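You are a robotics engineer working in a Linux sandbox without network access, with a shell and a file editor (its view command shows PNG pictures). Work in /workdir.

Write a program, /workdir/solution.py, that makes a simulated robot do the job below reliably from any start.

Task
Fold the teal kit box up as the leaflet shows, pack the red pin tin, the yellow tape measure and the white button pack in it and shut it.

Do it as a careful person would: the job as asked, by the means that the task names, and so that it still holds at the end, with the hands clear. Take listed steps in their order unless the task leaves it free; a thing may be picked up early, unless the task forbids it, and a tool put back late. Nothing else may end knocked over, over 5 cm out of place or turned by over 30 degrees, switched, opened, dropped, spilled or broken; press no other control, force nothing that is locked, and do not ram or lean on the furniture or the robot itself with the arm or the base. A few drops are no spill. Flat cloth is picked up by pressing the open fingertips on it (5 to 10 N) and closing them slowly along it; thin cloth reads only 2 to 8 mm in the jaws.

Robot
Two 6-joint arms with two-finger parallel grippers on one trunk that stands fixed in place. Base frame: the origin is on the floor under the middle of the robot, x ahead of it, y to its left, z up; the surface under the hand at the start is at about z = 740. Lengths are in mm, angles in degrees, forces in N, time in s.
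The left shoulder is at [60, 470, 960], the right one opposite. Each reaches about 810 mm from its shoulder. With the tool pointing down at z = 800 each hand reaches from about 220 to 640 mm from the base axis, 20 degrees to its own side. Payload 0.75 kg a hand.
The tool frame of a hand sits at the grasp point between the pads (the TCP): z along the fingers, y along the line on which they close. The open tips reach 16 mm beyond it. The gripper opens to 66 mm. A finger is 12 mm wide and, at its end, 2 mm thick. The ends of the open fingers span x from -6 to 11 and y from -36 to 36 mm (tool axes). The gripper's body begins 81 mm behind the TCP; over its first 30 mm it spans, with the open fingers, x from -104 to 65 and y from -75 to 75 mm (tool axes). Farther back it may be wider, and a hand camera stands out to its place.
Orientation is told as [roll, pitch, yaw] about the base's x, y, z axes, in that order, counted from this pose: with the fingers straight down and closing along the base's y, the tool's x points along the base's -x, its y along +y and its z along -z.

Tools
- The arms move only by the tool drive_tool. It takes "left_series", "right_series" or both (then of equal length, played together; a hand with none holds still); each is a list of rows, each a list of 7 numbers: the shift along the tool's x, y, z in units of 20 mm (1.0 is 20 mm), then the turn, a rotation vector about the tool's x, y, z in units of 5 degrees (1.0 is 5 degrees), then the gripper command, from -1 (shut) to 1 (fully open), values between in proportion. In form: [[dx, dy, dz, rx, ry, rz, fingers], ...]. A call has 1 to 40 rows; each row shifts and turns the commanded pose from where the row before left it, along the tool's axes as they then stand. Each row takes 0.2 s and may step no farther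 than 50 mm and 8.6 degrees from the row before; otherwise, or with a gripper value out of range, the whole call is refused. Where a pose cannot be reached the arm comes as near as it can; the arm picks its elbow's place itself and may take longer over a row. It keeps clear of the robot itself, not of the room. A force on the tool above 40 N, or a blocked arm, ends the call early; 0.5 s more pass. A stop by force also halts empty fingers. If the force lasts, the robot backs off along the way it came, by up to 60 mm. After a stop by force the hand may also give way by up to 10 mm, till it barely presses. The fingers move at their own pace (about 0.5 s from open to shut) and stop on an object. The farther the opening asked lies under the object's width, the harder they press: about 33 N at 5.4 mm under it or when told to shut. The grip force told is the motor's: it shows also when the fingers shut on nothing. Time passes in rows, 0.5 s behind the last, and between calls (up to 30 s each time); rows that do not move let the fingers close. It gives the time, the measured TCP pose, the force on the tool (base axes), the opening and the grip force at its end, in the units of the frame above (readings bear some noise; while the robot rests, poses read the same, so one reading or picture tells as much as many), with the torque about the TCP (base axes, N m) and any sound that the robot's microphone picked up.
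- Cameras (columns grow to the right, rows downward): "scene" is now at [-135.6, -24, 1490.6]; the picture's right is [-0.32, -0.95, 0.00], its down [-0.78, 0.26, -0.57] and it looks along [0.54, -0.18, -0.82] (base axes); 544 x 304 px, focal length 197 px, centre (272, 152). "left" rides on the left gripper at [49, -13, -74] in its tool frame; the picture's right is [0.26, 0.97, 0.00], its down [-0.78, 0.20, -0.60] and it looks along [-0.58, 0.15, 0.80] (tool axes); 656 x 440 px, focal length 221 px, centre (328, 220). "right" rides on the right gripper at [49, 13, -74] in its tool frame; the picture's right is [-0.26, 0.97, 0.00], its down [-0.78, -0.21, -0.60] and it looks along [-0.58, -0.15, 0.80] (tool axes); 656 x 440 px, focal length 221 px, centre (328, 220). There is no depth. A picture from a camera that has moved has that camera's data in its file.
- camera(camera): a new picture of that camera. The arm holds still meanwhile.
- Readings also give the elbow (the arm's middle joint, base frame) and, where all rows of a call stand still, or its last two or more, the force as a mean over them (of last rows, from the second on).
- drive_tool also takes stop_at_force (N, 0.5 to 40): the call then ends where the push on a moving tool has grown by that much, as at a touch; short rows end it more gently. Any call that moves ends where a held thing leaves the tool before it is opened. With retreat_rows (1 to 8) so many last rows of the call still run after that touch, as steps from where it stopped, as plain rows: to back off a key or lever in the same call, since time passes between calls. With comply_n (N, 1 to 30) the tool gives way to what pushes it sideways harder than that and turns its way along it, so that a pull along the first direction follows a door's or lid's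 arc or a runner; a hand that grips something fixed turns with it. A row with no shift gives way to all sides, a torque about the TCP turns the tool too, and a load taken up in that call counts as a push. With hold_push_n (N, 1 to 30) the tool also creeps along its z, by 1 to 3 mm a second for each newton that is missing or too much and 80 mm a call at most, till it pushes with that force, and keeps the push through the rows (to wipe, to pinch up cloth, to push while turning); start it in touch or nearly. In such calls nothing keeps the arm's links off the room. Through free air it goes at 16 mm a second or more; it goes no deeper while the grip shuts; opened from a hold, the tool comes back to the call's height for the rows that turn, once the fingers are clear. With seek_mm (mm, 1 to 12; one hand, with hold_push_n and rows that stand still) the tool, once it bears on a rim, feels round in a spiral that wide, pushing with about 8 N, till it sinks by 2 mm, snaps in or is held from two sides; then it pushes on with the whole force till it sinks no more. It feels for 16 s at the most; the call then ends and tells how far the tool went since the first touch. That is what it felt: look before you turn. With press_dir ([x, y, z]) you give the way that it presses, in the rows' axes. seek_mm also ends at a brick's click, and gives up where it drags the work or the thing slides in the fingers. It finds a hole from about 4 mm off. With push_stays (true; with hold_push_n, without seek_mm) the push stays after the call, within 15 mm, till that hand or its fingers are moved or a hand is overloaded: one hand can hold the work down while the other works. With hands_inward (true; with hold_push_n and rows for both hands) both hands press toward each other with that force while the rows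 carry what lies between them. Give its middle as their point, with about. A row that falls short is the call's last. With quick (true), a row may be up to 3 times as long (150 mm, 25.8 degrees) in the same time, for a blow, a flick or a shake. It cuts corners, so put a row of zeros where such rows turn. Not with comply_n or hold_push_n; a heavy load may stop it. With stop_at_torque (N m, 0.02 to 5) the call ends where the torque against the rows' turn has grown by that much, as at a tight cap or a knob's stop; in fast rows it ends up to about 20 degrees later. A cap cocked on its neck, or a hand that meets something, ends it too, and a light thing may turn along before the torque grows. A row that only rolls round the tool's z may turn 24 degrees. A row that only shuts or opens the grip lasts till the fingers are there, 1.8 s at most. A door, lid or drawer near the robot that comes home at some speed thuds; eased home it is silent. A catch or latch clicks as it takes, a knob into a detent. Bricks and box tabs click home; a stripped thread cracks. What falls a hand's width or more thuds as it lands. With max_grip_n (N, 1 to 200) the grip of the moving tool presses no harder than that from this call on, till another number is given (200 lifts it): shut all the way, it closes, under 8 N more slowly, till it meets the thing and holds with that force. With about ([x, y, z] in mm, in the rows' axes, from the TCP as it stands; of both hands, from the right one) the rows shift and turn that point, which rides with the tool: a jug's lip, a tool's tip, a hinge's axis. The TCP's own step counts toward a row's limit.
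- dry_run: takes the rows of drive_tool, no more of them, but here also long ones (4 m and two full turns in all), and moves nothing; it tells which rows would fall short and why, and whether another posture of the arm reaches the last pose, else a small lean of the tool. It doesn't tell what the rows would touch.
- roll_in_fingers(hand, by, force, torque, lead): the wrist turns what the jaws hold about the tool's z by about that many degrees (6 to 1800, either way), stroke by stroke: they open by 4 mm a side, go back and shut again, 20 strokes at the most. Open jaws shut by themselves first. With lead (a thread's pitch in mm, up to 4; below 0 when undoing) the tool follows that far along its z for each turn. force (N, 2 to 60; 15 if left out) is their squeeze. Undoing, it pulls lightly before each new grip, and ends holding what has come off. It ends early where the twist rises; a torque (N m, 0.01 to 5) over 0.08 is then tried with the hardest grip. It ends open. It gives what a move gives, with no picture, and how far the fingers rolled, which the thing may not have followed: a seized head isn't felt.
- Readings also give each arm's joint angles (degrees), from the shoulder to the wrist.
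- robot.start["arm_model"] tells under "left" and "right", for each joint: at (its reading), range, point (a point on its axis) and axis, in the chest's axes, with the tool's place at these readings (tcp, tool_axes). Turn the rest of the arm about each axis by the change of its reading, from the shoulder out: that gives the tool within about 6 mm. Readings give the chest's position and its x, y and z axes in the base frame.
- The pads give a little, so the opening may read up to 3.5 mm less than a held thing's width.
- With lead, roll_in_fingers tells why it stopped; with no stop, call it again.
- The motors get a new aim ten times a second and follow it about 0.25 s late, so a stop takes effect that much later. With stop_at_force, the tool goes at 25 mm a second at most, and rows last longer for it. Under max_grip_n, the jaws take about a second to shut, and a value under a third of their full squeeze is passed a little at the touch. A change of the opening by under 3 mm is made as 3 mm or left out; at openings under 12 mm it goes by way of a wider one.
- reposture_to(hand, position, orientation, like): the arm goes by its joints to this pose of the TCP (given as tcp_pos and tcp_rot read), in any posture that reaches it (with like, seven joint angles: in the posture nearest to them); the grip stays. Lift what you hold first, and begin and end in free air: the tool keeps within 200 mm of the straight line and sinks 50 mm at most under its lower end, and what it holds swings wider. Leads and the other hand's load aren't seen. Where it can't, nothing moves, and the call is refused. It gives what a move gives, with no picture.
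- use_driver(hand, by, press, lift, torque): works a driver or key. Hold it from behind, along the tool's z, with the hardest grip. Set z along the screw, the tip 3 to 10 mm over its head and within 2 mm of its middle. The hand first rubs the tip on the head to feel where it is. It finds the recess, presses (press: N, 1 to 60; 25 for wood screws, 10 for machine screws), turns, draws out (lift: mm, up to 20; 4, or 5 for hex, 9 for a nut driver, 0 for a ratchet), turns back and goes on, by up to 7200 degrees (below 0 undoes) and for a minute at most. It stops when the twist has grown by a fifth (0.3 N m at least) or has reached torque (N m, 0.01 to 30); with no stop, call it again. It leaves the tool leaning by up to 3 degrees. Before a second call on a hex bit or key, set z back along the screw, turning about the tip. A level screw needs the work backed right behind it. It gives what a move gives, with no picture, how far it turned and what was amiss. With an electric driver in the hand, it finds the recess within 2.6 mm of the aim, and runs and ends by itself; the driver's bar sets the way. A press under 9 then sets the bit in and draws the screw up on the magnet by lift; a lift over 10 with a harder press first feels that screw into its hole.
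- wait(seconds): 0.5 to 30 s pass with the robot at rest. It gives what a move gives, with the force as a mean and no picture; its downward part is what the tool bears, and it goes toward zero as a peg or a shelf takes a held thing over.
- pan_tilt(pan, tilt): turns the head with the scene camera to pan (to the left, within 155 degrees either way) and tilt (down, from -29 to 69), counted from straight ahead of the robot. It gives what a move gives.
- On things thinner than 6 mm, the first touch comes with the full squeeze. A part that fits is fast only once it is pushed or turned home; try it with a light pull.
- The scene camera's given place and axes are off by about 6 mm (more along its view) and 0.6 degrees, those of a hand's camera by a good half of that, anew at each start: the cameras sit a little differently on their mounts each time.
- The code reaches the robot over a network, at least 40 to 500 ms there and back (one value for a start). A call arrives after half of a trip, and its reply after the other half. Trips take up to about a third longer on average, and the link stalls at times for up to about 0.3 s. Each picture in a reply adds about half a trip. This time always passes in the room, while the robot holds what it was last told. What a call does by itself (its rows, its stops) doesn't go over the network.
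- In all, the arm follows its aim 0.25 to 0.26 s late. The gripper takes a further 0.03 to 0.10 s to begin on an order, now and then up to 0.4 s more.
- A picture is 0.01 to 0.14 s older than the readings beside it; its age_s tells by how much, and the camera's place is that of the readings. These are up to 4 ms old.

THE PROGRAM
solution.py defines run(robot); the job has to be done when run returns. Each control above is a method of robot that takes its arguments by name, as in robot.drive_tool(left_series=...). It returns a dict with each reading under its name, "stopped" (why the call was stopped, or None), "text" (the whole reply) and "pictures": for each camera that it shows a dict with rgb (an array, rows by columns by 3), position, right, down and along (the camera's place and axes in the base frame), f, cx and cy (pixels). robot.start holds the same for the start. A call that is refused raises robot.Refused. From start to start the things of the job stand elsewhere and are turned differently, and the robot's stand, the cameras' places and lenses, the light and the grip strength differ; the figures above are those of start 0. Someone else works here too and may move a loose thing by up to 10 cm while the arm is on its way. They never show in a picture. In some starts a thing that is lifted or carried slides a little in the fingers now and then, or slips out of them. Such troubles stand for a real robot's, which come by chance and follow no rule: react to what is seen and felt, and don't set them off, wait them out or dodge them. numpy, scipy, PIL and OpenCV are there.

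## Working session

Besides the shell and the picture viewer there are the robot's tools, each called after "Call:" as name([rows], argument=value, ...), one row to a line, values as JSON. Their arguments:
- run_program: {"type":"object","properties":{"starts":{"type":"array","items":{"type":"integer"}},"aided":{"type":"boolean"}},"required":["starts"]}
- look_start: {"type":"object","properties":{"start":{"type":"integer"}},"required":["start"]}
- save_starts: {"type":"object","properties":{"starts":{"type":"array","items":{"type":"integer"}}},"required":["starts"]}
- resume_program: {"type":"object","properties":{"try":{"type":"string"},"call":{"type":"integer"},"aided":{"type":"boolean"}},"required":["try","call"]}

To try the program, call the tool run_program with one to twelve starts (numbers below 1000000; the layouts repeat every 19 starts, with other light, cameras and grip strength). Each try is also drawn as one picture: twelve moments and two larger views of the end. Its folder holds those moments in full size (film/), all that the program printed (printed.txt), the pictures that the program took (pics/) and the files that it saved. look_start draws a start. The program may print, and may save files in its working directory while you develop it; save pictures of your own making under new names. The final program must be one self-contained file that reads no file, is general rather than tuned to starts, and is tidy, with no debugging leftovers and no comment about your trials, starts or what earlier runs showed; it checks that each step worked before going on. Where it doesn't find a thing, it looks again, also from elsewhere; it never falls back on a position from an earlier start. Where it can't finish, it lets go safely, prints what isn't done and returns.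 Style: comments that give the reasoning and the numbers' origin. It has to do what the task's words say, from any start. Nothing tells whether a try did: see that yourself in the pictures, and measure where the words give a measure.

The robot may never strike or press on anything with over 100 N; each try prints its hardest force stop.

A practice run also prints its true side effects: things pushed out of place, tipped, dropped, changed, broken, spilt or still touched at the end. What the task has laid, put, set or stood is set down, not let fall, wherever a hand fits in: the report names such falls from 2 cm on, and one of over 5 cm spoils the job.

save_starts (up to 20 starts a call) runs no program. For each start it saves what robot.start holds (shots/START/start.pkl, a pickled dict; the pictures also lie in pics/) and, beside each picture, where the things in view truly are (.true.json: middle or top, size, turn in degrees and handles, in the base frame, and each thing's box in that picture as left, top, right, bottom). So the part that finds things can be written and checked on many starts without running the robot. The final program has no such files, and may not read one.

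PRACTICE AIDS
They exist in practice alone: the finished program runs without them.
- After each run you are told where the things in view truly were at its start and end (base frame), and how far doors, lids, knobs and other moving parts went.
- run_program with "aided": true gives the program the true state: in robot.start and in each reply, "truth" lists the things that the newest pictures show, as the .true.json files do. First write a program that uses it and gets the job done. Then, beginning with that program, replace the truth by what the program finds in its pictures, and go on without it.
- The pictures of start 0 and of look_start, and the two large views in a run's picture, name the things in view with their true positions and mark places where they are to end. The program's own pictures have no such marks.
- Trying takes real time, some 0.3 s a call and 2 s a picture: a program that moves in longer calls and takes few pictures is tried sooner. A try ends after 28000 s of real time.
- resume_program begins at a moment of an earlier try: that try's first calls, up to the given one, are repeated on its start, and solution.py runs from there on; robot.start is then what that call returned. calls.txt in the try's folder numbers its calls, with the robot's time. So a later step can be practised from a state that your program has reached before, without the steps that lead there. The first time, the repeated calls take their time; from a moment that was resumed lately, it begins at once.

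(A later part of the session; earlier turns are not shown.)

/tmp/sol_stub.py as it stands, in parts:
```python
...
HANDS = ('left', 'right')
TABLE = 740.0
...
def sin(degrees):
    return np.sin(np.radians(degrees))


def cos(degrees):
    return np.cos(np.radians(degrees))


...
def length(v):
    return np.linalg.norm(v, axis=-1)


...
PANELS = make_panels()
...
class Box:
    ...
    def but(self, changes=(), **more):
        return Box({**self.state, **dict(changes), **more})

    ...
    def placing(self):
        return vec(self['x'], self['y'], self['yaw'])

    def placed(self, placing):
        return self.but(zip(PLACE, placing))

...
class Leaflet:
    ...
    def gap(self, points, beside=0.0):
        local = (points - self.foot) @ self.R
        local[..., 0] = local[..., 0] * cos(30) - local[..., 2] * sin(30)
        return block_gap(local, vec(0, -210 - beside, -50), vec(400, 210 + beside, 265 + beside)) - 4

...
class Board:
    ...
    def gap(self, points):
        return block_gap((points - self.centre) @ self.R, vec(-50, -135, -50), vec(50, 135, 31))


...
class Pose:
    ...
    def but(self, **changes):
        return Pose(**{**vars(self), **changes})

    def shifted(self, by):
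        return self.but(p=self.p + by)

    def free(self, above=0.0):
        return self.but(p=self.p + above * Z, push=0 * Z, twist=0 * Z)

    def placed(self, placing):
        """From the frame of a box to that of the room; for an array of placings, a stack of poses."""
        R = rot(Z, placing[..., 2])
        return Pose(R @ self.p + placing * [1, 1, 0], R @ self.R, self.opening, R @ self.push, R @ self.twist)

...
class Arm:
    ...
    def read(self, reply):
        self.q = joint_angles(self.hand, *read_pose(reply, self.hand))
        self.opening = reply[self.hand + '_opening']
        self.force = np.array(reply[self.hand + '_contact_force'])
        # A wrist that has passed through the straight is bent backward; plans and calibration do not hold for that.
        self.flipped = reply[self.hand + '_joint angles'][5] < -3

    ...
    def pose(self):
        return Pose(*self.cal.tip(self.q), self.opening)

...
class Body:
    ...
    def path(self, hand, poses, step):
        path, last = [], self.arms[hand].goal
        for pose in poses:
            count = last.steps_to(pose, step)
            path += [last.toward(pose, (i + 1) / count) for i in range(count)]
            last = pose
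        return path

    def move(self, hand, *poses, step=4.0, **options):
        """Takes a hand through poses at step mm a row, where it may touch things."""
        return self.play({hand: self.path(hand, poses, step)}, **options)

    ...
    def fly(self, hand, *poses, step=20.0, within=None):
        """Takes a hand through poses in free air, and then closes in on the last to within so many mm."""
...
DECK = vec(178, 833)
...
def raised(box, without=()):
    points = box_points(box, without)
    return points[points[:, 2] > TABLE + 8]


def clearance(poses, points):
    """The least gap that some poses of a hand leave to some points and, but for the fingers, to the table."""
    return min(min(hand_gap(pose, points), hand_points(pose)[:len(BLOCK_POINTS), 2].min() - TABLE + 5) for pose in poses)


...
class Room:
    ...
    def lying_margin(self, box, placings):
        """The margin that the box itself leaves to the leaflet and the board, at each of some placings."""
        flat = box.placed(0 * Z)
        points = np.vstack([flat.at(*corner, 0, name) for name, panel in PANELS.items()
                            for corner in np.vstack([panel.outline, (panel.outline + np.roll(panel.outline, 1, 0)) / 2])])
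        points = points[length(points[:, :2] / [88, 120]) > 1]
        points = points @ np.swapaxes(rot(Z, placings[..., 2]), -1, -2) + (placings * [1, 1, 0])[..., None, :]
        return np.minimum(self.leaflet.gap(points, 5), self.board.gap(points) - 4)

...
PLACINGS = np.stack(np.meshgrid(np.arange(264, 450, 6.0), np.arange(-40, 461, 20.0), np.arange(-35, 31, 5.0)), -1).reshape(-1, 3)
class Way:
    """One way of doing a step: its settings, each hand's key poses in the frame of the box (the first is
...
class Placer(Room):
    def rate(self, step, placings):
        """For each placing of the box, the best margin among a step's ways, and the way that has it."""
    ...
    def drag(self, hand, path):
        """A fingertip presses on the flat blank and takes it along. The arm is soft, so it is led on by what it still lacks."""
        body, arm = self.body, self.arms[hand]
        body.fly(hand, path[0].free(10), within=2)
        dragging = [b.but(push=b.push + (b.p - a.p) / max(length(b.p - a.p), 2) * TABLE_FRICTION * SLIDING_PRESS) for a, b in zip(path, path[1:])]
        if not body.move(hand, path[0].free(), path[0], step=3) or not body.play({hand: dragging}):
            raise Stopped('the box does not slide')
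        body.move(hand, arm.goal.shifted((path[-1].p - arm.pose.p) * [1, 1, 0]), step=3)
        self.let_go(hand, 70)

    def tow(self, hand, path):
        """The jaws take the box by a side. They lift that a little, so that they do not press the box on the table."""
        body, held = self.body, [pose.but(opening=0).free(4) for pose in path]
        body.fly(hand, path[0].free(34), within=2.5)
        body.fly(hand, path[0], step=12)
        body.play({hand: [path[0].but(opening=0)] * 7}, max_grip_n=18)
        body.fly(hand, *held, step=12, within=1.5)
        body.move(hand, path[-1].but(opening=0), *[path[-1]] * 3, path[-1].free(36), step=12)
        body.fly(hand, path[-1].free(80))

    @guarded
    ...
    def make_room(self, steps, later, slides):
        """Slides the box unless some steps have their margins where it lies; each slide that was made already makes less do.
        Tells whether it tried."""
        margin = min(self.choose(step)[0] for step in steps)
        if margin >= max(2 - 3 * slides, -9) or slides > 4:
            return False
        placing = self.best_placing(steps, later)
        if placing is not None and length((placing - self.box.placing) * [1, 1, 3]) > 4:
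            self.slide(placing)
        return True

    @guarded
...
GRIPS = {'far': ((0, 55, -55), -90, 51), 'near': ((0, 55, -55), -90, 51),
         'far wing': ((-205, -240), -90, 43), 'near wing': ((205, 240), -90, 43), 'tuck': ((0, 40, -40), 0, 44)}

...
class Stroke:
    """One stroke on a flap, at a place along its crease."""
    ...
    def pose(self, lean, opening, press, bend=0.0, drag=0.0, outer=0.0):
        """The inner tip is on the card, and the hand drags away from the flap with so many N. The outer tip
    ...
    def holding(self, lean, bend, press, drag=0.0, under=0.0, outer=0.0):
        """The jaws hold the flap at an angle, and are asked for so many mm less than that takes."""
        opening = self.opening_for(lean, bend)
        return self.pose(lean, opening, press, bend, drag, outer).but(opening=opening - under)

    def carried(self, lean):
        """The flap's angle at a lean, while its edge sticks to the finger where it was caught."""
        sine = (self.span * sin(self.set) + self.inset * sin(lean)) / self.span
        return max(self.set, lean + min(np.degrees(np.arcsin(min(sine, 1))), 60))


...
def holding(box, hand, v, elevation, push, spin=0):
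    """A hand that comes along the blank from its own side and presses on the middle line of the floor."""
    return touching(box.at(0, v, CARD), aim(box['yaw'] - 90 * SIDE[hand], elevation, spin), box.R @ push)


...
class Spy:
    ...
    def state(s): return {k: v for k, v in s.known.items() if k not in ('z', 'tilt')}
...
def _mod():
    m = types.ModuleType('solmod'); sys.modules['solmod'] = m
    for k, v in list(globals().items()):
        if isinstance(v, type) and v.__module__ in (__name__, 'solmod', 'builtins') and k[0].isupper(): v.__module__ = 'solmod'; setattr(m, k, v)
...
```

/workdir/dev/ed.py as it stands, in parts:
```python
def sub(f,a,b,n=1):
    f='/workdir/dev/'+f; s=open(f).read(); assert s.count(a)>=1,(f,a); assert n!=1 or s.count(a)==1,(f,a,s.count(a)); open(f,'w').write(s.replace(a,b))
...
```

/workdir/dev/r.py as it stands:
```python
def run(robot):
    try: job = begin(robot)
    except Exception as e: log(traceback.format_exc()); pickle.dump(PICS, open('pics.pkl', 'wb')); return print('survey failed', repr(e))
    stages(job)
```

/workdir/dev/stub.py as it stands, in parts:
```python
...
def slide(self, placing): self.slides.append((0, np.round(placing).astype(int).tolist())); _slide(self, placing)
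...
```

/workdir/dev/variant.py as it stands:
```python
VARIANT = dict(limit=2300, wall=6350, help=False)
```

```bash
cd /workdir/dev; ls ../runs/063_start204/*.pkl; sed -n 196,204p src/a_core.py; ./build.sh spy.py truth.py variant.py r.py; cp ../solution.py /tmp/sol_stub.py; cat > /tmp/ev.py <<'E'
import os,sys
os.makedirs('/tmp/off', exist_ok=True); os.chdir('/tmp/off')
exec(open('/tmp/sol_stub.py').read())
def load(run):
    _mod(); f=sorted(glob.glob(f'/workdir/runs/{run}/ck_*.pkl'),key=os.path.getmtime)[-1]
    return pickle.load(open(f,'rb'))[3], f
G=np.stack(np.meshgrid(np.arange(258, 400, 6.0), np.arange(-160, 461, 20.0), np.arange(-60, 46, 5.0)), -1).reshape(-1, 3)
def ways(name,hand,along):
    def step(box):
        points = raised(box, [part for part, panel in PANELS.items() if name in (part, panel.parent)])
        now, last = Stroke(box, name, along), Stroke(box.but({name: max(box[name], 70)}), name, along)
        poses = [now.hover, now.pose(-3, now.opening, 20, outer=0.5),*(now.holding(lean, now.carried(lean), 16) for lean in (10, 19, 27, 35, 43, now.lean)), last.holding(last.lean, 140, 14)]
        yield Way((hand, along), {hand: poses}, clearance(poses, points))
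    return step
for run in sys.argv[1:]:
    job,f=load(run); print(run,f[-20:],job.leaflet.foot,np.round(job.box.placing), 'board',np.round(job.board.centre))
    job.box=job.box.but({'far wing':0})
    a=np.radians(G[:,2]); corner=G[:,0]-89*np.cos(a)-76.6*np.abs(np.sin(a))
    ly=job.lying_margin(job.box,G); ok=(ly>-2)&(corner>177); P=G[ok]; ly=ly[ok]
    for hand in HANDS:
        for along in (-170,-205,-240,-262):
            m=np.minimum(job.rate(ways('far wing',hand,along),P)[0],ly)
            old=(P[:,1]>=-40)&(P[:,2]>=-35)&(P[:,2]<=30)&(P[:,0]>=264)
            i=np.argsort(-m)[:3]; j=np.argmax(np.where(old,m,-99))
            print(' ',hand,along,[(P[k].astype(int).tolist(),round(m[k])) for k in i],'old grid',P[j],round(m[j]))
E
time (python3 /tmp/ev.py 063_start204 063_start194 > /tmp/e1.txt & python3 /tmp/ev.py 063_start197 063_start190 > /tmp/e2.txt; wait); cat /tmp/e1.txt /tmp/e2.txt
```

```text
../runs/063_start204/ck_1.pkl
../runs/063_start204/ck_2.pkl
../runs/063_start204/ck_3.pkl
../runs/063_start204/ck_4.pkl
../runs/063_start204/ck_5.pkl
../runs/063_start204/ck_6.pkl
../runs/063_start204/ck_7.pkl
../runs/063_start204/ck_survey.pkl
../runs/063_start204/pics.pkl
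                (s * u, t * v) for u, v in [(91.7, EAR_CREASE), (138.1, EAR_CREASE), (138.1, 112.7),
                                            (128.1, EAR_END), (91.7, EAR_END)]]))
        panels.append(Panel(f'{name} wing', 'lid', (s * WING_CREASE, 0), (s, 0), [
            (s * u, v) for u, v in [(WING_CREASE, 135.2), (96.8, 138.9), (108.8, 150), (118.1, 164.4),
                                    (WING_END, 181.5), (WING_END, 248.8), (WING_CREASE, 265.9)]]))
    return {panel.name: panel for panel in panels}


PANELS = make_panels()
063_start204 63_start204/ck_7.pkl [485.  80. 740.] [337.  75.   9.] board [ 442. -312.  740.]
  left -170 [([348, 20, 5], 12), ([354, 20, 10], 12), ([330, 40, 0], 12)] old grid [330. -40.   0.] 12
  left -205 [([312, -80, -5], 12), ([330, -40, 0], 12), ([294, 20, -10], 12)] old grid [294. -40. -10.] 12
  left -240 [([330, 60, 0], 12), ([306, -80, -5], 12), ([330, -80, 0], 12)] old grid [288. -40. -10.] 12
  left -262 [([288, -160, -10], 12), ([282, -80, -10], 12), ([348, 20, 5], 12)] old grid [282. -40. -10.] 12
  right -170 [([270, -160, 0], -25), ([276, -160, -5], -25), ([276, -160, 0], -25)] old grid [270. -40.   0.] -25
  right -205 [([270, -160, 0], -25), ([276, -160, -5], -25), ([276, -160, 0], -25)] old grid [270. -40.   0.] -25
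  right -240 [([270, -160, 0], -25), ([276, -160, -5], -25), ([276, -160, 0], -25)] old grid [270. -40.   0.] -25
  right -262 [([270, -160, 0], -25), ([276, -160, -5], -25), ([276, -160, 0], -25)] old grid [270. -40.   0.] -25
063_start194 63_start194/ck_9.pkl [466.9 108.1 740. ] [342. 162. -15.] board [ 460. -252.  740.]
  left -170 [([318, 60, 0], 3), ([360, -40, 15], 3), ([300, 100, -5], 3)] old grid [318. -40.   0.] 3
  left -205 [([330, 80, 5], 2), ([312, 60, 0], 2), ([330, 60, 5], 2)] old grid [282. -40. -10.] 2
  left -240 [([354, -60, 10], 2), ([354, 0, 10], 2), ([342, -80, 5], 2)] old grid [294. -40.  -5.] 2
  left -262 [([354, 0, 10], 2), ([294, -60, -5], 2), ([336, -20, 5], 2)] old grid [294. -40.  -5.] 2
  right -170 [([294, -160, 25], -25), ([294, -160, 30], -25), ([294, -160, 35], -25)] old grid [270. -40.   0.] -25
  right -205 [([294, -160, 25], -25), ([294, -160, 30], -25), ([294, -160, 35], -25)] old grid [270. -40.   0.] -25
  right -240 [([294, -160, 25], -25), ([294, -160, 30], -25), ([294, -160, 35], -25)] old grid [270. -40.   0.] -25
  right -262 [([294, -160, 25], -25), ([294, -160, 30], -25), ([294, -160, 35], -25)] old grid [270. -40.   0.] -25
063_start197 63_start197/ck_7.pkl [472.6 158.2 740. ] [343. 123.  15.] board [ 412. -223.  740.]
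  left -170 [([360, -120, 5], -4), ([384, -20, 15], -5), ([372, -40, 10], -5)] old grid [384. -20.  15.] -5
  left -205 [([378, -140, 10], -5), ([360, -60, 5], -6), ([360, -80, 5], -7)] old grid [372.  20.  10.] -7
  left -240 [([318, -20, -5], -7), ([336, 20, 0], -8), ([318, -40, -5], -8)] old grid [318. -20.  -5.] -7
  left -262 [([294, -20, -10], -6), ([318, -60, -5], -6), ([294, 0, -10], -6)] old grid [294. -20. -10.] -6
  right -170 [([300, -160, 45], -25), ([306, -160, 40], -25), ([306, -160, 45], -25)] old grid [270. -40.   0.] -25
  right -205 [([300, -160, 45], -25), ([306, -160, 40], -25), ([306, -160, 45], -25)] old grid [270. -40.   0.] -25
  right -240 [([300, -160, 45], -25), ([306, -160, 40], -25), ([306, -160, 45], -25)] old grid [270. -40.   0.] -25
  right -262 [([300, -160, 45], -25), ([306, -160, 40], -25), ([306, -160, 45], -25)] old grid [270. -40.   0.] -25
063_start190 3_start190/ck_15.pkl [484.5 128.8 740. ] [373.  39.  -7.] board [ 388. -226.  740.]
  left -170 [([318, 80, -5], 12), ([306, 40, -10], 12), ([348, 80, 5], 12)] old grid [306.  40. -10.] 12
  left -205 [([354, 80, 5], 12), ([354, 60, 5], 12), ([300, 20, -10], 12)] old grid [300.  20. -10.] 12
  left -240 [([354, 0, 5], 12), ([312, 20, -5], 12), ([354, 20, 5], 12)] old grid [354.   0.   5.] 12
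  left -262 [([336, 20, 0], 12), ([354, 20, 5], 12), ([354, 0, 5], 12)] old grid [336.  20.   0.] 12
  right -170 [([354, -160, 15], -25), ([360, -160, 5], -25), ([360, -160, 10], -25)] old grid [288. -40.  20.] -25
  right -205 [([354, -160, 15], -25), ([360, -160, 5], -25), ([360, -160, 10], -25)] old grid [288. -40.  20.] -25
  right -240 [([354, -160, 15], -25), ([360, -160, 5], -25), ([360, -160, 10], -25)] old grid [288. -40.  20.] -25
  right -262 [([354, -160, 15], -25), ([360, -160, 5], -25), ([360, -160, 10], -25)] old grid [288. -40.  20.] -25
real	0m8.424s
user	0m13.124s
sys	0m1.463s
```

```bash
cd /workdir/dev; grep -n "margin\|^>\|^<\|CHECKPOINT\|Fw=" ../runs/063_start204/log.txt | awk -F: '$1>570 && $1<680' | sed 's/  */ /g'| cut -c1-170 | head -50; cat > /tmp/ev2.py <<'E'
exec(open('/tmp/ev.py').read().split('for run in')[0])
G=PLACINGS
for run in sys.argv[1:]:
    job,f=load(run); print(run,job.leaflet.foot,{k:round(v) for k,v in job.box.state.items()})
    for ang in (0,6,12,20,30,36,45,60,80):
        job.box=job.box.but({'far wing':ang})
        a=np.radians(G[:,2]); corner=G[:,0]-89*np.cos(a)-76.6*np.abs(np.sin(a))
        ly=job.lying_margin(job.box,G); ok=(ly>-2)&(corner>177); P=G[ok]; ly=ly[ok]; out=[]
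        for along in (-170,-205,-240):
            m=np.minimum(job.rate(ways('far wing','left',along),P)[0],ly); k=np.argmax(m)
            out.append((along,'gap',round(next(ways('far wing','left',along)(job.box.placed(0*Z))).gap),P[k].astype(int).tolist(),round(m[k]),int((m>m[k]-3).sum())))
        print(' ',ang,*out)
E
python3 /tmp/ev2.py 063_start204 > /tmp/e1.txt & python3 /tmp/ev2.py 063_start197 > /tmp/e2.txt; wait; cat /tmp/e1.txt /tmp/e2.txt
```

```text
571: margin strokes_on 2.2
573: -> 512 l 0.86/670 [-1.1 0.2 -0.3] x=344 y=82 yaw=5 fr=89.4 to=91.8 F=89.4 Ff=89.6 in=87.4 N=91 Fb=94.4 Nb=93.3 Fw=1 Nf=89.6 
574: margin strokes_on 7.0
575: margin strokes_on 7.0
576:>lift far wing left -205
577: 513 lift l [ 95 200 8] e[-5.3 -5.4 -3.8] F[-4 2 4] o63 g0 | Fw=-0
584: 520 catch_rim l [100 204 4] e[ 1.5 -0.8 1.4] F[ 9 -2 16] o49 g12 | x=341 Fw=3.9
586: 522 lift l [101 201 4] e[ 1.9 -2.2 1.5] F[-6 4 9] o42 g0 | x=341 y=81 Fw=0
587: 523 lift l [104 201 23] e[ 4.1 -2.2 2.3] F[ 2 -2 -4] o66 g0 | y=80 yaw=4 Fw=2.8
589: -> 526 l 0.79/636 [-1.2 0.2 -0.5] x=341 y=80 yaw=4 fr=89.4 to=91.8 F=89.4 Ff=89.6 in=87.4 N=91 Fb=94.3 Nb=93.3 Fw=2.8 Nf=89.6 
590: margin strokes_on 6.5
591: margin strokes_on 6.5
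592:>lift far wing left -205
599: 533 catch_rim l [100 204 4] e[ 0.9 -1.1 1.3] F[ 9 -3 14] o48 g8 | x=338 Fw=6.3
600: 534 lean_over l [ 98 203 14] e[ 0.7 -0.3 0.8] F[ 5 1 16] o42 g6 | x=339 y=79 yaw=5 Fw=33.8
601: 535 lean_over l [ 94 202 21] e[ 3.4 -1.9 0.7] F[-2 3 20] o40 g6 | x=338 y=78 Fw=55
602: 536 lift l [106 195 4] e[ 0.4 -5.5 1.5] F[-4 2 3] o49 g0 | x=336 y=76 yaw=4 z=741 Fw=23.7
605: -> 540 l 0.79/626 [-0.7 -0.3 -0.4] x=336 y=76 yaw=4 fr=89.4 to=91.8 F=89.4 Ff=89.6 in=87.4 N=91 Fb=94.3 Nb=93.2 Fw=23.7 Nf=89.6 
606: margin strokes_on -2.3
607:>best_placing
608:<best_placing [360. 40. 5.] cpu 1.8
609:>slide [360. 40. 5.]
611: -> 543 l 0.87/576 [ 0.1 -0.1 0.5] x=336 y=76 yaw=4 fr=89.4 to=91.8 F=89.4 Ff=89.6 in=87.4 N=91 Fb=94.3 Nb=93.2 Fw=23.7 Nf=89.6 
621: -> 554 l 0.79/506 [-0.1 -0.1 0.3] x=358 y=44 yaw=5 fr=89.4 to=91.8 F=89.4 Ff=89.6 in=87.4 N=91 Fb=94.3 Nb=93.2 Fw=23.7 Nf=89.6 
622: margin strokes_on 6.7
623: margin strokes_on 6.7
625: -> 557 l 0.82/621 [-1.1 -0.3 -0.5] x=358 y=44 yaw=5 fr=89.4 to=91.8 F=89.4 Ff=89.6 in=87.4 N=91 Fb=94.3 Nb=93.2 Fw=23.7 Nf=89.6 
626: margin strokes_on 9.6
627: margin strokes_on 9.6
628:>lift far wing left -240
637: 566 lean_over l [ 82 230 20] e[ 1.7 -7.5 2.6] F[3 1 8] o38 g8 | x=353 y=39 yaw=4 Fw=89.6
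638: 567 lift l [ 94 225 4] e[ 0.4 -4.7 1.5] F[-4 2 5] o48 g0 | x=347 y=34 yaw=5 Fw=39.6
641: -> 571 l 0.81/651 [-1. -0.2 -0.1] x=347 y=34 yaw=5 fr=89.4 to=91.8 F=89.4 Ff=89.6 in=87.4 N=91 Fb=94.3 Nb=93.2 Fw=39.6 Nf=89.6 
642: margin strokes_on -7.6
643:>best_placing
644:<best_placing [270. -40. -25.] cpu 1.4
645:>slide [270. -40. -25.]
647: -> 574 l 0.80/553 [-0.1 -0.5 -0.5] x=347 y=34 yaw=5 fr=89.5 to=91.8 F=89.4 Ff=89.6 in=87.4 N=91 Fb=94.3 Nb=93.2 Fw=39.6 Nf=89.6 
660: -> 588 l 0.82/518 [0.7 0.5 2.5] x=288 y=-30 yaw=-23 fr=89.5 to=91.8 F=91.5 Ff=89.6 in=87.4 N=91 Fb=94.2 Nb=93.2 Fw=39.6 Nf=89.6 
661: margin strokes_on -7.1
662:>best_placing
663:<best_placing [270. -40. -25.] cpu 1.7
664:>slide [270. -40. -25.]
666: -> 591 l 0.81/509 [-0.3 -0.9 0.1] x=288 y=-30 yaw=-23 fr=89.5 to=91.8 F=91.5 Ff=89.6 in=87.4 N=91 Fb=94.2 Nb=93.2 Fw=39.6 Nf=89.6 
678: 603 tow l [ 64 7 106] e[-13.2 -11.7 -2.8] F[-2 0 -3] o46 g0 | x=292 y=-30 z=742 tilt=0 ba=-0.1 Fw=41.3
679: -> 605 l 0.84/506 [ 0.4 -0.1 2. ] x=292 y=-30 yaw=-25 fr=89.5 to=91.8 F=91.5 Ff=89.6 in=87.4 N=91 Fb=94 Nb=93.1 Fw=41.3 Nf=89.6 
063_start204 [485.  80. 740.] {'front': 90, 'top': 90, 'inner': 90, 'back': 0, 'lid': 0, 'tuck': 0, 'far': 90, 'far front ear': 90, 'far back ear': 93, 'far wing': 0, 'near': 90, 'near front ear': 90, 'near back ear': 91, 'near wing': 0, 'x': 337, 'y': 75, 'yaw': 9}
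  0 (-170, 'gap', 31, [330, -40, 0], 12, 142) (-205, 'gap', 32, [294, -40, -10], 12, 120) (-240, 'gap', 32, [288, -40, -10], 12, 82)
  6 (-170, 'gap', 31, [300, -40, -10], 12, 131) (-205, 'gap', 31, [294, -40, -10], 12, 116) (-240, 'gap', 31, [288, -40, -10], 12, 75)
  12 (-170, 'gap', 31, [318, -40, -5], 12, 127) (-205, 'gap', 31, [294, -40, -10], 12, 102) (-240, 'gap', 31, [288, -40, -10], 12, 68)
  20 (-170, 'gap', 29, [288, -40, -15], 12, 122) (-205, 'gap', 29, [300, -40, -10], 12, 87) (-240, 'gap', 29, [294, -40, -10], 12, 63)
  30 (-170, 'gap', 26, [294, -40, -15], 12, 109) (-205, 'gap', 26, [288, -40, -15], 12, 87) (-240, 'gap', 26, [294, -40, -10], 12, 50)
  36 (-170, 'gap', 27, [360, 160, 5], 11, 45) (-205, 'gap', 27, [288, 20, -15], 12, 27) (-240, 'gap', 27, [360, 40, 5], 11, 25)
  45 (-170, 'gap', 29, [288, -40, -20], 12, 104) (-205, 'gap', 30, [288, -40, -15], 12, 65) (-240, 'gap', 30, [300, -40, -10], 12, 50)
  60 (-170, 'gap', 31, [288, -40, -20], 12, 342) (-205, 'gap', 39, [288, -40, -15], 12, 248) (-240, 'gap', 39, [282, -40, -10], 12, 173)
  80 (-170, 'gap', 31, [288, -40, -20], 12, 415) (-205, 'gap', 39, [288, -40, -20], 12, 317) (-240, 'gap', 39, [282, -40, -10], 12, 215)
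063_start197 [472.6 158.2 740. ] {'front': 90, 'top': 90, 'inner': 90, 'back': 0, 'lid': 0, 'tuck': 0, 'far': 90, 'far front ear': 90, 'far back ear': 91, 'far wing': 0, 'near': 90, 'near front ear': 90, 'near back ear': 91, 'near wing': 0, 'x': 343, 'y': 123, 'yaw': 15}
  0 (-170, 'gap', 31, [384, -20, 15], -5, 13) (-205, 'gap', 32, [372, 20, 10], -7, 12) (-240, 'gap', 32, [318, -20, -5], -7, 12)
  6 (-170, 'gap', 31, [384, -20, 15], -5, 17) (-205, 'gap', 31, [372, 60, 10], -6, 15) (-240, 'gap', 31, [300, -20, -10], -6, 18)
  12 (-170, 'gap', 31, [384, -20, 15], -5, 21) (-205, 'gap', 31, [378, -40, 10], -5, 26) (-240, 'gap', 31, [300, -20, -10], -6, 25)
  20 (-170, 'gap', 29, [372, 0, 10], -4, 21) (-205, 'gap', 29, [378, -40, 10], -4, 28) (-240, 'gap', 29, [300, 0, -10], -5, 22)
  30 (-170, 'gap', 26, [360, -20, 5], -4, 26) (-205, 'gap', 26, [294, -20, -15], -3, 15) (-240, 'gap', 26, [384, -20, 10], -5, 14)
  36 (-170, 'gap', 27, [378, -40, 10], -6, 7) (-205, 'gap', 27, [384, -20, 10], -8, 21) (-240, 'gap', 27, [288, 0, -15], -9, 17)
  45 (-170, 'gap', 29, [378, -40, 10], -5, 22) (-205, 'gap', 30, [384, -20, 10], -5, 28) (-240, 'gap', 30, [288, 0, -15], -6, 16)
  60 (-170, 'gap', 31, [306, 40, -15], 2, 32) (-205, 'gap', 39, [294, 40, -15], 1, 37) (-240, 'gap', 39, [288, 0, -15], 1, 23)
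  80 (-170, 'gap', 31, [372, -20, 5], 7, 23) (-205, 'gap', 39, [324, -40, -10], 6, 42) (-240, 'gap', 39, [312, 20, -10], 6, 28)
```

```bash
cd /workdir/dev; cp -r src old/src_ctx19a; cat > /tmp/edit.py <<'E'
exec(open('/workdir/dev/ed.py').read())
sub('src/d_room.py','''        """The margin that the box itself leaves to the leaflet and the board, at each of some placings."""''',
'''        """The margin that the box itself leaves to the leaflet, the board and the deck, at each of some placings."""''')
sub('src/d_room.py','''        return np.minimum(self.leaflet.gap(points, 5), self.board.gap(points) - 4)''',
'''        # Flat card passes under the deck; what stands does not.
        deck = np.where(points[..., 2] > TABLE + 20, points[..., 0] - DECK[0], np.inf).min(-1)
        return np.min([self.leaflet.gap(points, 5), self.board.gap(points) - 4, deck], axis=0)''')
sub('src/e_place.py','''        body, held = self.body, [pose.but(opening=0).free(4) for pose in path]
''','''        body, arm = self.body, self.arms[hand]
''')
sub('src/e_place.py','''        body.fly(hand, *held, step=12, within=1.5)
        body.move(hand, path[-1].but(opening=0), *[path[-1]] * 3, path[-1].free(36), step=12)
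        body.fly(hand, path[-1].free(80))
''','''        lag, end = arm.lag.copy(), path[-1]
        body.fly(hand, *[pose.but(opening=0).free(4) for pose in path], step=12, within=1.5)
        lack = (end.p - arm.pose.p) * [1, 1, 0]
        if length(lack) > 5:
            # The box has met something. The jaws let go where they are, or else the springy arm would hook it up.
            arm.lag, end = lag, end.shifted(-lack)
        body.move(hand, end.but(opening=0), *[end] * 3, end.free(36), step=12)
        body.fly(hand, end.free(80))
''')
sub('src/e_place.py','''        if placing is not None and length((placing - self.box.placing) * [1, 1, 3]) > 4:
            self.slide(placing)
        return True
''','''        if placing is None or length((placing - self.box.placing) * [1, 1, 3]) <= 4:
            return True
        # A slide ends a mm or two off its aim, so it is not made for a smaller gain.
        if margin > -9 and min(self.rate(step, placing[None])[0][0] for step in steps) < margin + 2:
            return False
        self.slide(placing)
        return True
''')
sub('src/f_stroke.py',"'far wing': ((-205, -240), -90, 43)","'far wing': ((-205, -240, -192), -90, 43)")
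E
python3 /tmp/edit.py; ./build.sh spy.py truth.py variant.py r.py; cp ../solution.py /tmp/sol_stub.py; (timeout 150 python3 stub.py 7 4 > /tmp/s1.txt 2>&1 &  timeout 150 python3 stub.py 14 0 > /tmp/s2.txt 2>&1 &) ; grep -n "except\|suppress" src/*.py; sed -n 1,400p src/g_tray.py
```

```text
src/a_core.py:3:from contextlib import suppress
src/c_motion.py:239:        with suppress(self.robot.Refused):
src/d_room.py:94:        except Stopped:
src/d_room.py:236:            except Stopped:
src/d_room.py:265:                    with suppress(Stopped):
src/d_room.py:272:                with suppress(Stopped):
src/i_pack.py:152:        except Stopped:
src/j_job.py:23:        except Stopped:
src/j_job.py:84:        except (Failed, self.body.robot.Refused):
src/j_job.py:100:    except (Failed, robot.Refused) as trouble:


# ---------------------------------------------------------------------------------------------
# The ears and the front wall: one hand holds the floor down while the other folds.
# ---------------------------------------------------------------------------------------------
# How far an ear is bent, and the angle at which it then has to rest. The front wall pushes its ears the rest of the way.
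# The back wall cannot: by then the sides are locked upright, and it would jam under an ear that stuck out.
EAR_BEND, EAR_REST = {'front': 155.0, 'back': 168.0}, {'front': 62.0, 'back': 80.0}
# The slope of the hand that goes under the front flap; at a lesser one its rail would meet the things on the board.
WEDGE, FLATTEST = 48.0, 33.0
# The top of the front wall is bent so far beforehand; a little further, the flap would meet the hand that holds the wall.
TOP_BEND = 118.0
# From this sum of its three creases on, the front wall is rolled over and its tabs are on the floor; home, it is 270.
FRONT, ROLLED = ('front', 'top', 'inner'), 250.0
LOCKED = ('far', 'near', *FRONT, 'far front ear', 'near front ear')
# Where the three creases come to rest: once they are broken; once the wall has stood; and if the tabs miss their slots,
# when the rolled wall either springs open again or sticks on the floor.
CREASED, STOOD, SPRUNG, STUCK = (dict(zip(FRONT, angles)) for angles in ((9, 57, 1), (42, 56, 6), (51, 59, 46), (90, 72, 106)))


def holding(box, hand, v, elevation, push, spin=0):
    """A hand that comes along the blank from its own side and presses on the middle line of the floor."""
    return touching(box.at(0, v, CARD), aim(box['yaw'] - 90 * SIDE[hand], elevation, spin), box.R @ push)


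def ear_bend(name):
    return EAR_BEND[name.split()[1]]


def ear_start(box, name):
    """An angle that lies well behind an ear. One that is still unfolded may have been bent back, which is hard to see."""
    return min(box[name], 75) - 15 if box[name] > 30 else min(box[name], -10) - 17


def ear_hands(name):
    """The hand that pushes an ear, and the one that holds the floor."""
    return HANDS if 'back' in name else HANDS[::-1]


def ear_poses(box, name, angles, elevations):
    """The open hand straddles an ear's end, and the tip of its outer finger takes the ear round. It pushes
    low down and far out: a push at the rim would fold the side, on which the ear hangs, instead.
    The hand may start steeper than it goes on, which keeps its rail over the deck."""
    panel, lever, poses = PANELS[name], 47.0, []
    s, t = np.sign(panel.outline[0])
    for angle in angles:
        bent = box.but({name: angle, panel.parent: np.interp(angle, [30, 90], [box[panel.parent], 87])})
        R = aim(box['yaw'] - 90 * t + s * t * np.interp(angle, [60, 135, 168], [0, 35, 44]), np.interp(angle, [-15, 25], elevations))
        finger, upper = R[:, 1] * np.sign(R[:, 1] @ box.R[:, 0] * s), R[:, 0] * np.sign(R[2, 0])
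        tip = bent.at(s * np.interp(angle, [0, 60, 140], [107, 113, 102]), t * (EAR_CREASE + lever), 0, name) - 4.7 * upper
        opening = np.interp(angle, [-10, 20, 90], [58, 39, 16])
        push = bent.inward(name) * crease_moment(name, box[name], angle) / lever - Z * np.interp(angle, [60, 100], [0, 2])
        poses.append(Pose(tip - finger * opening / 2, R, opening, push))
    return poses


def ear_step(name):
    def step(box):
        pusher, holder = ear_hands(name)
        # Planned for upright sides, also while they still lie flat.
        box = box.but({side: max(box[side], 80) for side in ('far', 'near')})
        points = raised(box, [name, PANELS[name].parent])
        start = ear_start(box, name)
        for elevations in ((55, 55), (63, 63), (80, 55), (80, 63)):
            poses = ear_poses(box, name, (start, *np.maximum(start, (5, 25, 60)), 100, ear_bend(name)), elevations)
            holds = [holding(box, holder, 45 * SIDE[holder], steep, -17 * Z) for steep in (50, 62)]
            # Once the front wall stands, the right hand holds the box down by that.
            for hold in holds if box['front'] < 60 else [on_ridge(box, (0, -21))]:
                yield Way((elevations, hold), {pusher: [poses[0].free(65), *poses], holder: [hold.free(70), hold]},
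                          min(clearance(poses, points), clearance([hold], raised(box))) + 6)
    return step


def front_angle(box):
    return sum(box[name] for name in FRONT)


def on_flap(box, elevation, finger, tip, opening, push):
    """The right hand comes along the blank and closes in its direction. The tip of its upper finger (1) or
    of its lower one (-1) is at a point."""
    R = aim(box['yaw'] + 90, elevation, -90)
    half = R[:, 1] * np.sign(R[:, 1] @ box.R[:, 1]) * finger * opening / 2
    return Pose(tip - half, R, opening, push, np.cross(half, push))


def bent_front(box, front, top, inner):
    return box.but(front=front, top=top, inner=inner)


def front_view(box):
    """Where the right hand waits and looks while it works on the front."""
    return Pose(box.at(0, -175, 125), aim(box['yaw'] + 90, 58, -90), FULL_OPENING)


def floor_hold(box):
    """The left hand holding the floor down. It leans toward the front, against the push that the other hand gives."""
    return holding(box, 'left', 60, 44, vec(0, -1.5, -18))


def with_ears(box):
    """The box as it will be once its sides and ears are folded."""
    return box.but({side: max(box[side], 80) for side in ('far', 'near')}).but({ear: max(box[ear], 70) for ear in EARS})


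def wall_hold(box):
    """The left hand reaching through between the ears, and holding the front wall flat on the table."""
    return holding(box, 'left', -102, 46, vec(0, -1.5, -20))


def wedge_pose(box):
    """The lower fingertip of the right hand under the rim of the front flap, as that lies while the front wall is flat."""
    rim = box.but(front=0).at(0, INNER_END, 0, 'inner')
    tip = rim + 12 * box.R[:, 1] + Z * (max(rim[2] - 16, TABLE + 2.5) - rim[2])
    return on_flap(box, WEDGE, -1, tip, 36, 0 * Z)


def raising_pose(box, front, top, force):
    """The lower fingertip pushing on the inner wall. Of the creases that are free, the one farthest away gives."""
    bent = bent_front(box, front, top, box['inner'] + 2 * force)
    return on_flap(box, WEDGE, -1, bent.at(0, INNER_END + 13, 0, 'inner'), 36, force * bent.inward('inner'))


def creasing_pose(box, top, force):
    """The shut right hand pushing the flap over, beside the left hand's fingers."""
    bent = bent_front(box, 0, top, box['inner'] + 2 * force)
    return touching(bent.at(-36, INNER_CREASE - 27, 0, 'inner'), aim(box['yaw'] + 90, 42, -90), force * bent.inward('inner'), Z)


def under_rim(box):
    """The shut right hand with its tip under the rim of the flap, as low as that may rest once its crease is broken."""
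    rim = bent_front(box, 0, 24, 0).at(-36, INNER_END, 0, 'inner')
    return Pose(rim + 6 * box.R[:, 1] - 13 * Z, aim(box['yaw'] + 90, 50, -90), 0)


def crease_step(box):
    box = with_ears(box)
    floor, wall, wedge = floor_hold(box), wall_hold(box), wedge_pose(box)
    right = [front_view(box), wedge.shifted(-26 * Y), raising_pose(box, 0, 66, 3), creasing_pose(box, TOP_BEND, 4)]
    for elevation in (80, 65):
        for side, s in (('far', 1), ('near', -1)):
            pinch = Pose(box.at(s * (HALF_WIDTH + 28), 0, CARD / 2, side), aim(box['yaw'] - 90, elevation), 28)
            way = Way(pinch, {'left': [pinch.free(70), floor, wall], 'right': right},
                      min(clearance([pinch], raised(box, [side])), clearance([floor], raised(box))) + 6)
            way.poses['left'].append(pinch)
            yield way


def rolling_pose(box, front, top, inner, radius, push, lean):
    """The upper fingertip on the inner wall, so many mm from its crease, and the lower one on the front wall. The fingers'
    faces part by 6 degrees each, so the hand goes beyond the upright to lay the lower one flat on the wall."""
    bent, V = bent_front(box, front, top, inner), box.R[:, 1]
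    tip, wall = bent.at(0, INNER_CREASE - radius, 0, 'inner'), bent.inward('front')
    across = tip - bent.at(0, -HALF_DEPTH - 36, 0, 'front')
    elevation = np.clip(angle_of(across @ V, across[2]), FLATTEST, 95)
    opening = across @ wall / ((sin(elevation) * V + cos(elevation) * Z) @ wall)
    pose = on_flap(box, elevation, 1, tip, np.clip(opening, 9, FULL_OPENING), box.R @ vec(0, *push))
    # A lean to the side saves reach when the hand is steep; when it is flat, it would straighten the wrist.
    return pose.but(R=pose.R @ rot(Y, -lean * np.interp(elevation, [50, 90], [0, 1])))


def standing_pose(box, front, under):
    """The lower finger under the top of the front wall; the flap passes between the open jaws. Its rim gets past the
    upper fingertip at 74 degrees, but only if the lower one then lies less than 12 mm under the wall's top."""
    bent, elevation = box.but(front=front), np.interp(front, [25, 85], [46, FLATTEST])
    corner, slope = bent.at(0, TOP_CREASE, 0, 'front'), max(front, elevation)
    depth = min(np.interp(front, [45, 66], [12, under]), (corner[2] - TABLE - 1) / sin(slope))
    return on_flap(box, elevation, -1, corner + box.R @ vec(0, cos(slope), -sin(slope)) * depth, FULL_OPENING, 2.6 * bent.inward('front'))


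def standing_poses(box, under=6):
    """The hand comes down beside the wall's top and slips in well below it, since a fingertip that met the top would
    only bend the flap. A wall that has stood rests at 42 degrees, though it may seem steeper."""
    poses = [standing_pose(box, front, under) for front in np.linspace(min(0.85 * box['front'], 36), 88, 5)]
    beside = poses[0].free().shifted(-14 * box.R[:, 1])
    return [beside.shifted(-68 * beside.R[:, 2]), beside, poses[0].free(), *poses[1:]]


def rolling_poses(box, lean):
    """The jaws roll the top and the inner wall over the ears. The front wall has to stand first: an inner wall that
    came down on the ears before would drag them inward and then jam on them. For the same reason the flap is let up
    once, after it has pushed the ears level. In the end the upper tip is at the wall's very rim, since the tabs rub
    hard on the floor before they reach their slots."""
    return [rolling_pose(box, front, top, inner, radius, (2, -down), lean) for front, top, inner, radius, down in (
        (87, 58, 2, 27, 0.3), (88, 70, 3, 31, 1), (89, 82, 4, 34, 2), (90, 90, 7, 36, 4), (88, 68, 3, 35, 0), (89, 84, 5, 37, 2),
        (90, 90, 16, 38, 6), (90, 86, 36, 39, 6), (90, 86, 52, 40, 5), (90, 88, 62, 43, 6), (90, 90, 65, 46, 7))]


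def roll_step(box):
    box = with_ears(box)
    if box['top'] + box['inner'] < 45:
        box = box.but(CREASED)
    hold, points, standing = floor_hold(box), raised(bent_front(box, 90, 90, 90), [*FRONT, *EARS]), standing_poses(box)
    for lean in (0, 8, 16, 22):
        poses = rolling_poses(box, lean)
        yield Way(lean, {'left': [hold.free(70), hold], 'right': [front_view(box), standing[1], standing[-1], *poses[:-3], poses[-1]]},
                  min(clearance([hold], raised(box)), clearance(poses[-1:], points)) + 6)


def on_ridge(box, push):
    """The right hand lying on the top of the front wall, which a fingertip would slip off."""
    R = aim(box['yaw'] + 90, FLATTEST)
    return Pose(box.at(0, -72, WALL + CARD + 0.5) + 14 * R[:, 2] + 10.4 * R[:, 0] * np.sign(R[2, 0]), R, 0, box.R @ vec(0, *push))


class Tray(Folder):
    # How far under the front wall's top (mm) the lower fingertip is to lie; less, once the flap's rim has been caught.
    under = 6.0

    @guarded
    def push_ear(self, name, elevations, hold):
        body, box, (pusher, holder) = self.body, self.box, ear_hands(name)
        poses = ear_poses(box, name, np.linspace(ear_start(box, name), ear_bend(name), 25), elevations)
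        self.press(holder, hold.placed(box.placing))
        body.fly(pusher, poses[0].free(65), poses[0], step=12, within=2)
        self.expect({name: 91}, moved=10)
        self.distrust([PANELS[name].parent], 9)
        body.follow(pusher, poses[1:] + poses[-1:] * 2, every=4, limit=(12, 10))
        # The way back stays low, so that the finger does not lift the ear and tip the side.
        low = self.arms[pusher].goal.p[2]
        back = [pose.free(low - pose.p[2]) for pose in ear_poses(box, name, np.linspace(ear_bend(name), 60, 6), elevations)]
        body.move(pusher, *back, back[-1].free(30), step=10)
        body.fly(pusher, back[-1].free(85))
        self.let_go(holder)
        self.observe(pusher, holder)
        if self.sure and self.box[name] > 80:
            self.settle({name: 91})

    def fold_ear(self, name, later):
        for _ in range(4):
            self.push_ear(name, *self.get_ready(ear_step(name), later))
            if self.box[name] > EAR_REST[name.split()[1]]:
                return
        if self.box[name] < 55:
            raise Failed(f'the {name} does not stay folded')

    def get_under_front(self, pinch):
        """The flat flap offers no hold. So the left hand tips the blank up by a side, and the right puts a finger under it."""
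        body, box, V = self.body, self.box, self.box.R[:, 1]
        wedge, pinch = wedge_pose(box), pinch.placed(box.placing)
        body.fly('right', wedge.shifted(-34 * V).free(30), wedge.shifted(-26 * V), within=2)
        if box.at(0, INNER_END, 0, 'inner')[2] > TABLE + 16:
            body.fly('right', wedge, step=8, within=2.5)
            return
        shut = pinch.but(opening=0)
        body.fly('left', pinch.free(32), pinch, step=12)
        body.play({'left': [shut] * 6}, max_grip_n=12)
        body.move('left', shut.free(42), step=10)
        body.fly('right', wedge, step=8, within=2.5)
        body.move('left', shut.free(3), pinch.free(3), pinch.free(4), pinch.free(50), step=8)

    @guarded
    def crease_front(self, pinch):
        """Breaks the front wall's crease, and bends the first crease of its top far over. Of the top's two creases, the one
        that has been bent further stays the softer. It has to be the first: a top that lags leaves the tabs too high."""
        body, box, V = self.body, self.box, self.box.R[:, 1]
        self.expect({name: box[name] for name in FRONT}, moved=15)
        self.distrust(('far', 'near'), 7)
        self.get_under_front(pinch)
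        if box['front'] < 8:
            self.press('left', floor_hold(box))
            body.follow('right', [raising_pose(box, a, box['top'] + 4, 1.6) for a in np.linspace(8, 56, 6)], every=3, limit=(5, 6), step=8)
            body.move('right', raising_pose(box, 35, box['top'], 0), raising_pose(box, 15, box['top'], 0), wedge_pose(box), step=14)
            self.let_go('left', 45)
        wall = wall_hold(box)
        body.fly('left', wall.free(70), wall.free(22), within=2)
        body.move('left', wall.free(), wall, step=4)
        body.follow('right', [raising_pose(box, 0, a, 3) for a in np.linspace(box['top'] + 8, 66, 6)], every=3, limit=(5, 6), step=7)
        back = [raising_pose(box, 0, a, 0) for a in (50, 34)]
        clear = under_rim(box).shifted(-25 * V)
        body.move('right', *back, back[-1].shifted(-36 * V), clear, clear, step=12)
        body.move('right', clear, under_rim(box), step=8)
        body.follow('right', [creasing_pose(box, a, 4) for a in np.linspace(50, TOP_BEND, 8)], every=2, limit=(10, 8), step=8)
        body.move('right', *[creasing_pose(box, a, 0) for a in (100, 75, 55)], creasing_pose(box, 55, 0).shifted(-25 * V), step=12)
        self.expect(CREASED, 15)
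        self.expect({'inner': 1}, 3)
        self.leave_front()

    def leave_front(self):
        self.body.fly('right', front_view(self.box))
        self.let_go('left', 70)
        self.observe(*HANDS)

    def stand_front(self, holding):
        """Stands the front wall up, and takes it and its flap between the fingertips. Tells whether that worked."""
        body, poses = self.body, standing_poses(self.box, self.under)
        body.fly('right', poses[0], step=16, within=2.5)
        body.fly('right', poses[1].free(8), step=10, within=2)
        self.expect({'front': STOOD['front']}, 9)
        body.follow('right', [*poses[1:], holding], limit=(6, 9), step=6, max_grip_n=20)
        if self.arms['right'].opening < holding.opening + 8:
            return True
        # The jaws have not closed: the flap stands edge on between them.
        self.under = max(self.under - 3, 0)
        body.move('right', *[pose.free() for pose in standing_poses(self.box)[::-1]], step=10)
        return False

    def pinch_front(self, astride):
        """Shuts the jaws on the rolled wall, which brings the tabs over their slots. Gives the width to which they shut."""
        body, arm, V = self.body, self.arms['right'], self.box.R[:, 1]
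        # They shut about the outer finger, with hardly a push downward, which would only add to the tabs' friction.
        here = astride.but(p=arm.pose.p, push=2 * V - 3 * Z)
        shut = here.shifted((9 - arm.opening) / 2 * V).but(opening=0)
        body.play({'right': [here] * 3 + [here.toward(shut, share) for share in np.linspace(0.1, 1, 10)] + [shut] * 2}, max_grip_n=200)
        # A hard pinch holds the inner wall up by friction; under a light one it is drawn down. The jaws then open about
        # the inner finger, or else the tabs would spring back short of their slots.
        shut, width, arm.ahead = shut.but(p=arm.pose.p, twist=0 * Z), arm.opening, np.zeros(3)
        body.play({'right': [shut.but(push=-down * Z) for down in (3, 5, 7, 9, 9, 9, 9)]}, max_grip_n=10)
        loose = [shut.shifted(-more / 2 * V).but(opening=width + more, push=-2.5 * V - 5 * Z) for more in (0, 4, 8, 12, 12, 12)]
        body.play({'right': [pose.but(opening=before.opening) for pose, before in zip(loose, [shut] + loose)]})
        here = arm.pose.but(opening=40)
        body.move('right', here, here.but(opening=50).free(65), step=8)
        return width

    def press_ridge(self):
        """A push on the wall's top sends tabs home that stand over their slots, and lays the top level."""
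        body, ridge = self.body, on_ridge(self.box, (0, 0))
        body.fly('right', ridge.free(30), ridge.free(10), within=2)
        for down in (8, 16, 23):
            body.move('right', on_ridge(self.box, (2, -down)), step=4)
        self.let_go('right')

    def tabs_home(self):
        """Both tabs click as they go home; from then on the tray is square."""
        home = self.body.heard.count('click') > 1
        if home:
            self.settle(dict.fromkeys(LOCKED, 89.5))
        return home

    @guarded
    def roll_front(self, lean):
        body, arm, V, poses = self.body, self.arms['right'], self.box.R[:, 1], rolling_poses(self.box, lean)
        self.press('left', floor_hold(self.box))
        self.distrust(('far', 'near'), 6, 12)
        if front_angle(self.box) >= ROLLED:
            beside = poses[-1].free().shifted(-9 * V)
            self.go('right', beside.free(65), within=2)
            body.move('right', beside, poses[-1].free(), step=6)
        elif self.stand_front(poses[0]):
            self.expect({'front': 46, 'inner': 15})
            self.expect({'top': 59}, 6)
            body.follow('right', poses[1:], limit=(6, 9), step=6)
            for _ in range(3):
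                if arm.pose.p[2] > poses[-1].p[2] + 1.5:
                    body.follow('right', poses[-1:] * 2, limit=(6, 12))
        else:
            self.leave_front()
            return
        width = self.pinch_front(poses[-1])
        self.expect(STUCK if width < 12 else SPRUNG if width < 35 else STOOD, 12)
        self.tabs_home()
        body.fly('right', front_view(self.box))
        self.observe('right', outcomes=() if self.tabs_home() else (CREASED, STOOD, SPRUNG, STUCK))
        if front_angle(self.box) >= ROLLED:
            self.press_ridge()
        if not self.tabs_home():
            self.distrust(FRONT, 12)
        self.leave_front()

    def lock_front(self):
        for _ in range(6):
            if self.box['top'] + self.box['inner'] < 38:
                self.crease_front(self.get_ready(crease_step, [roll_step]))
            else:
                self.roll_front(self.get_ready(roll_step))
            if self.tabs_home():
                return
        raise Failed('the front wall does not lock')
```

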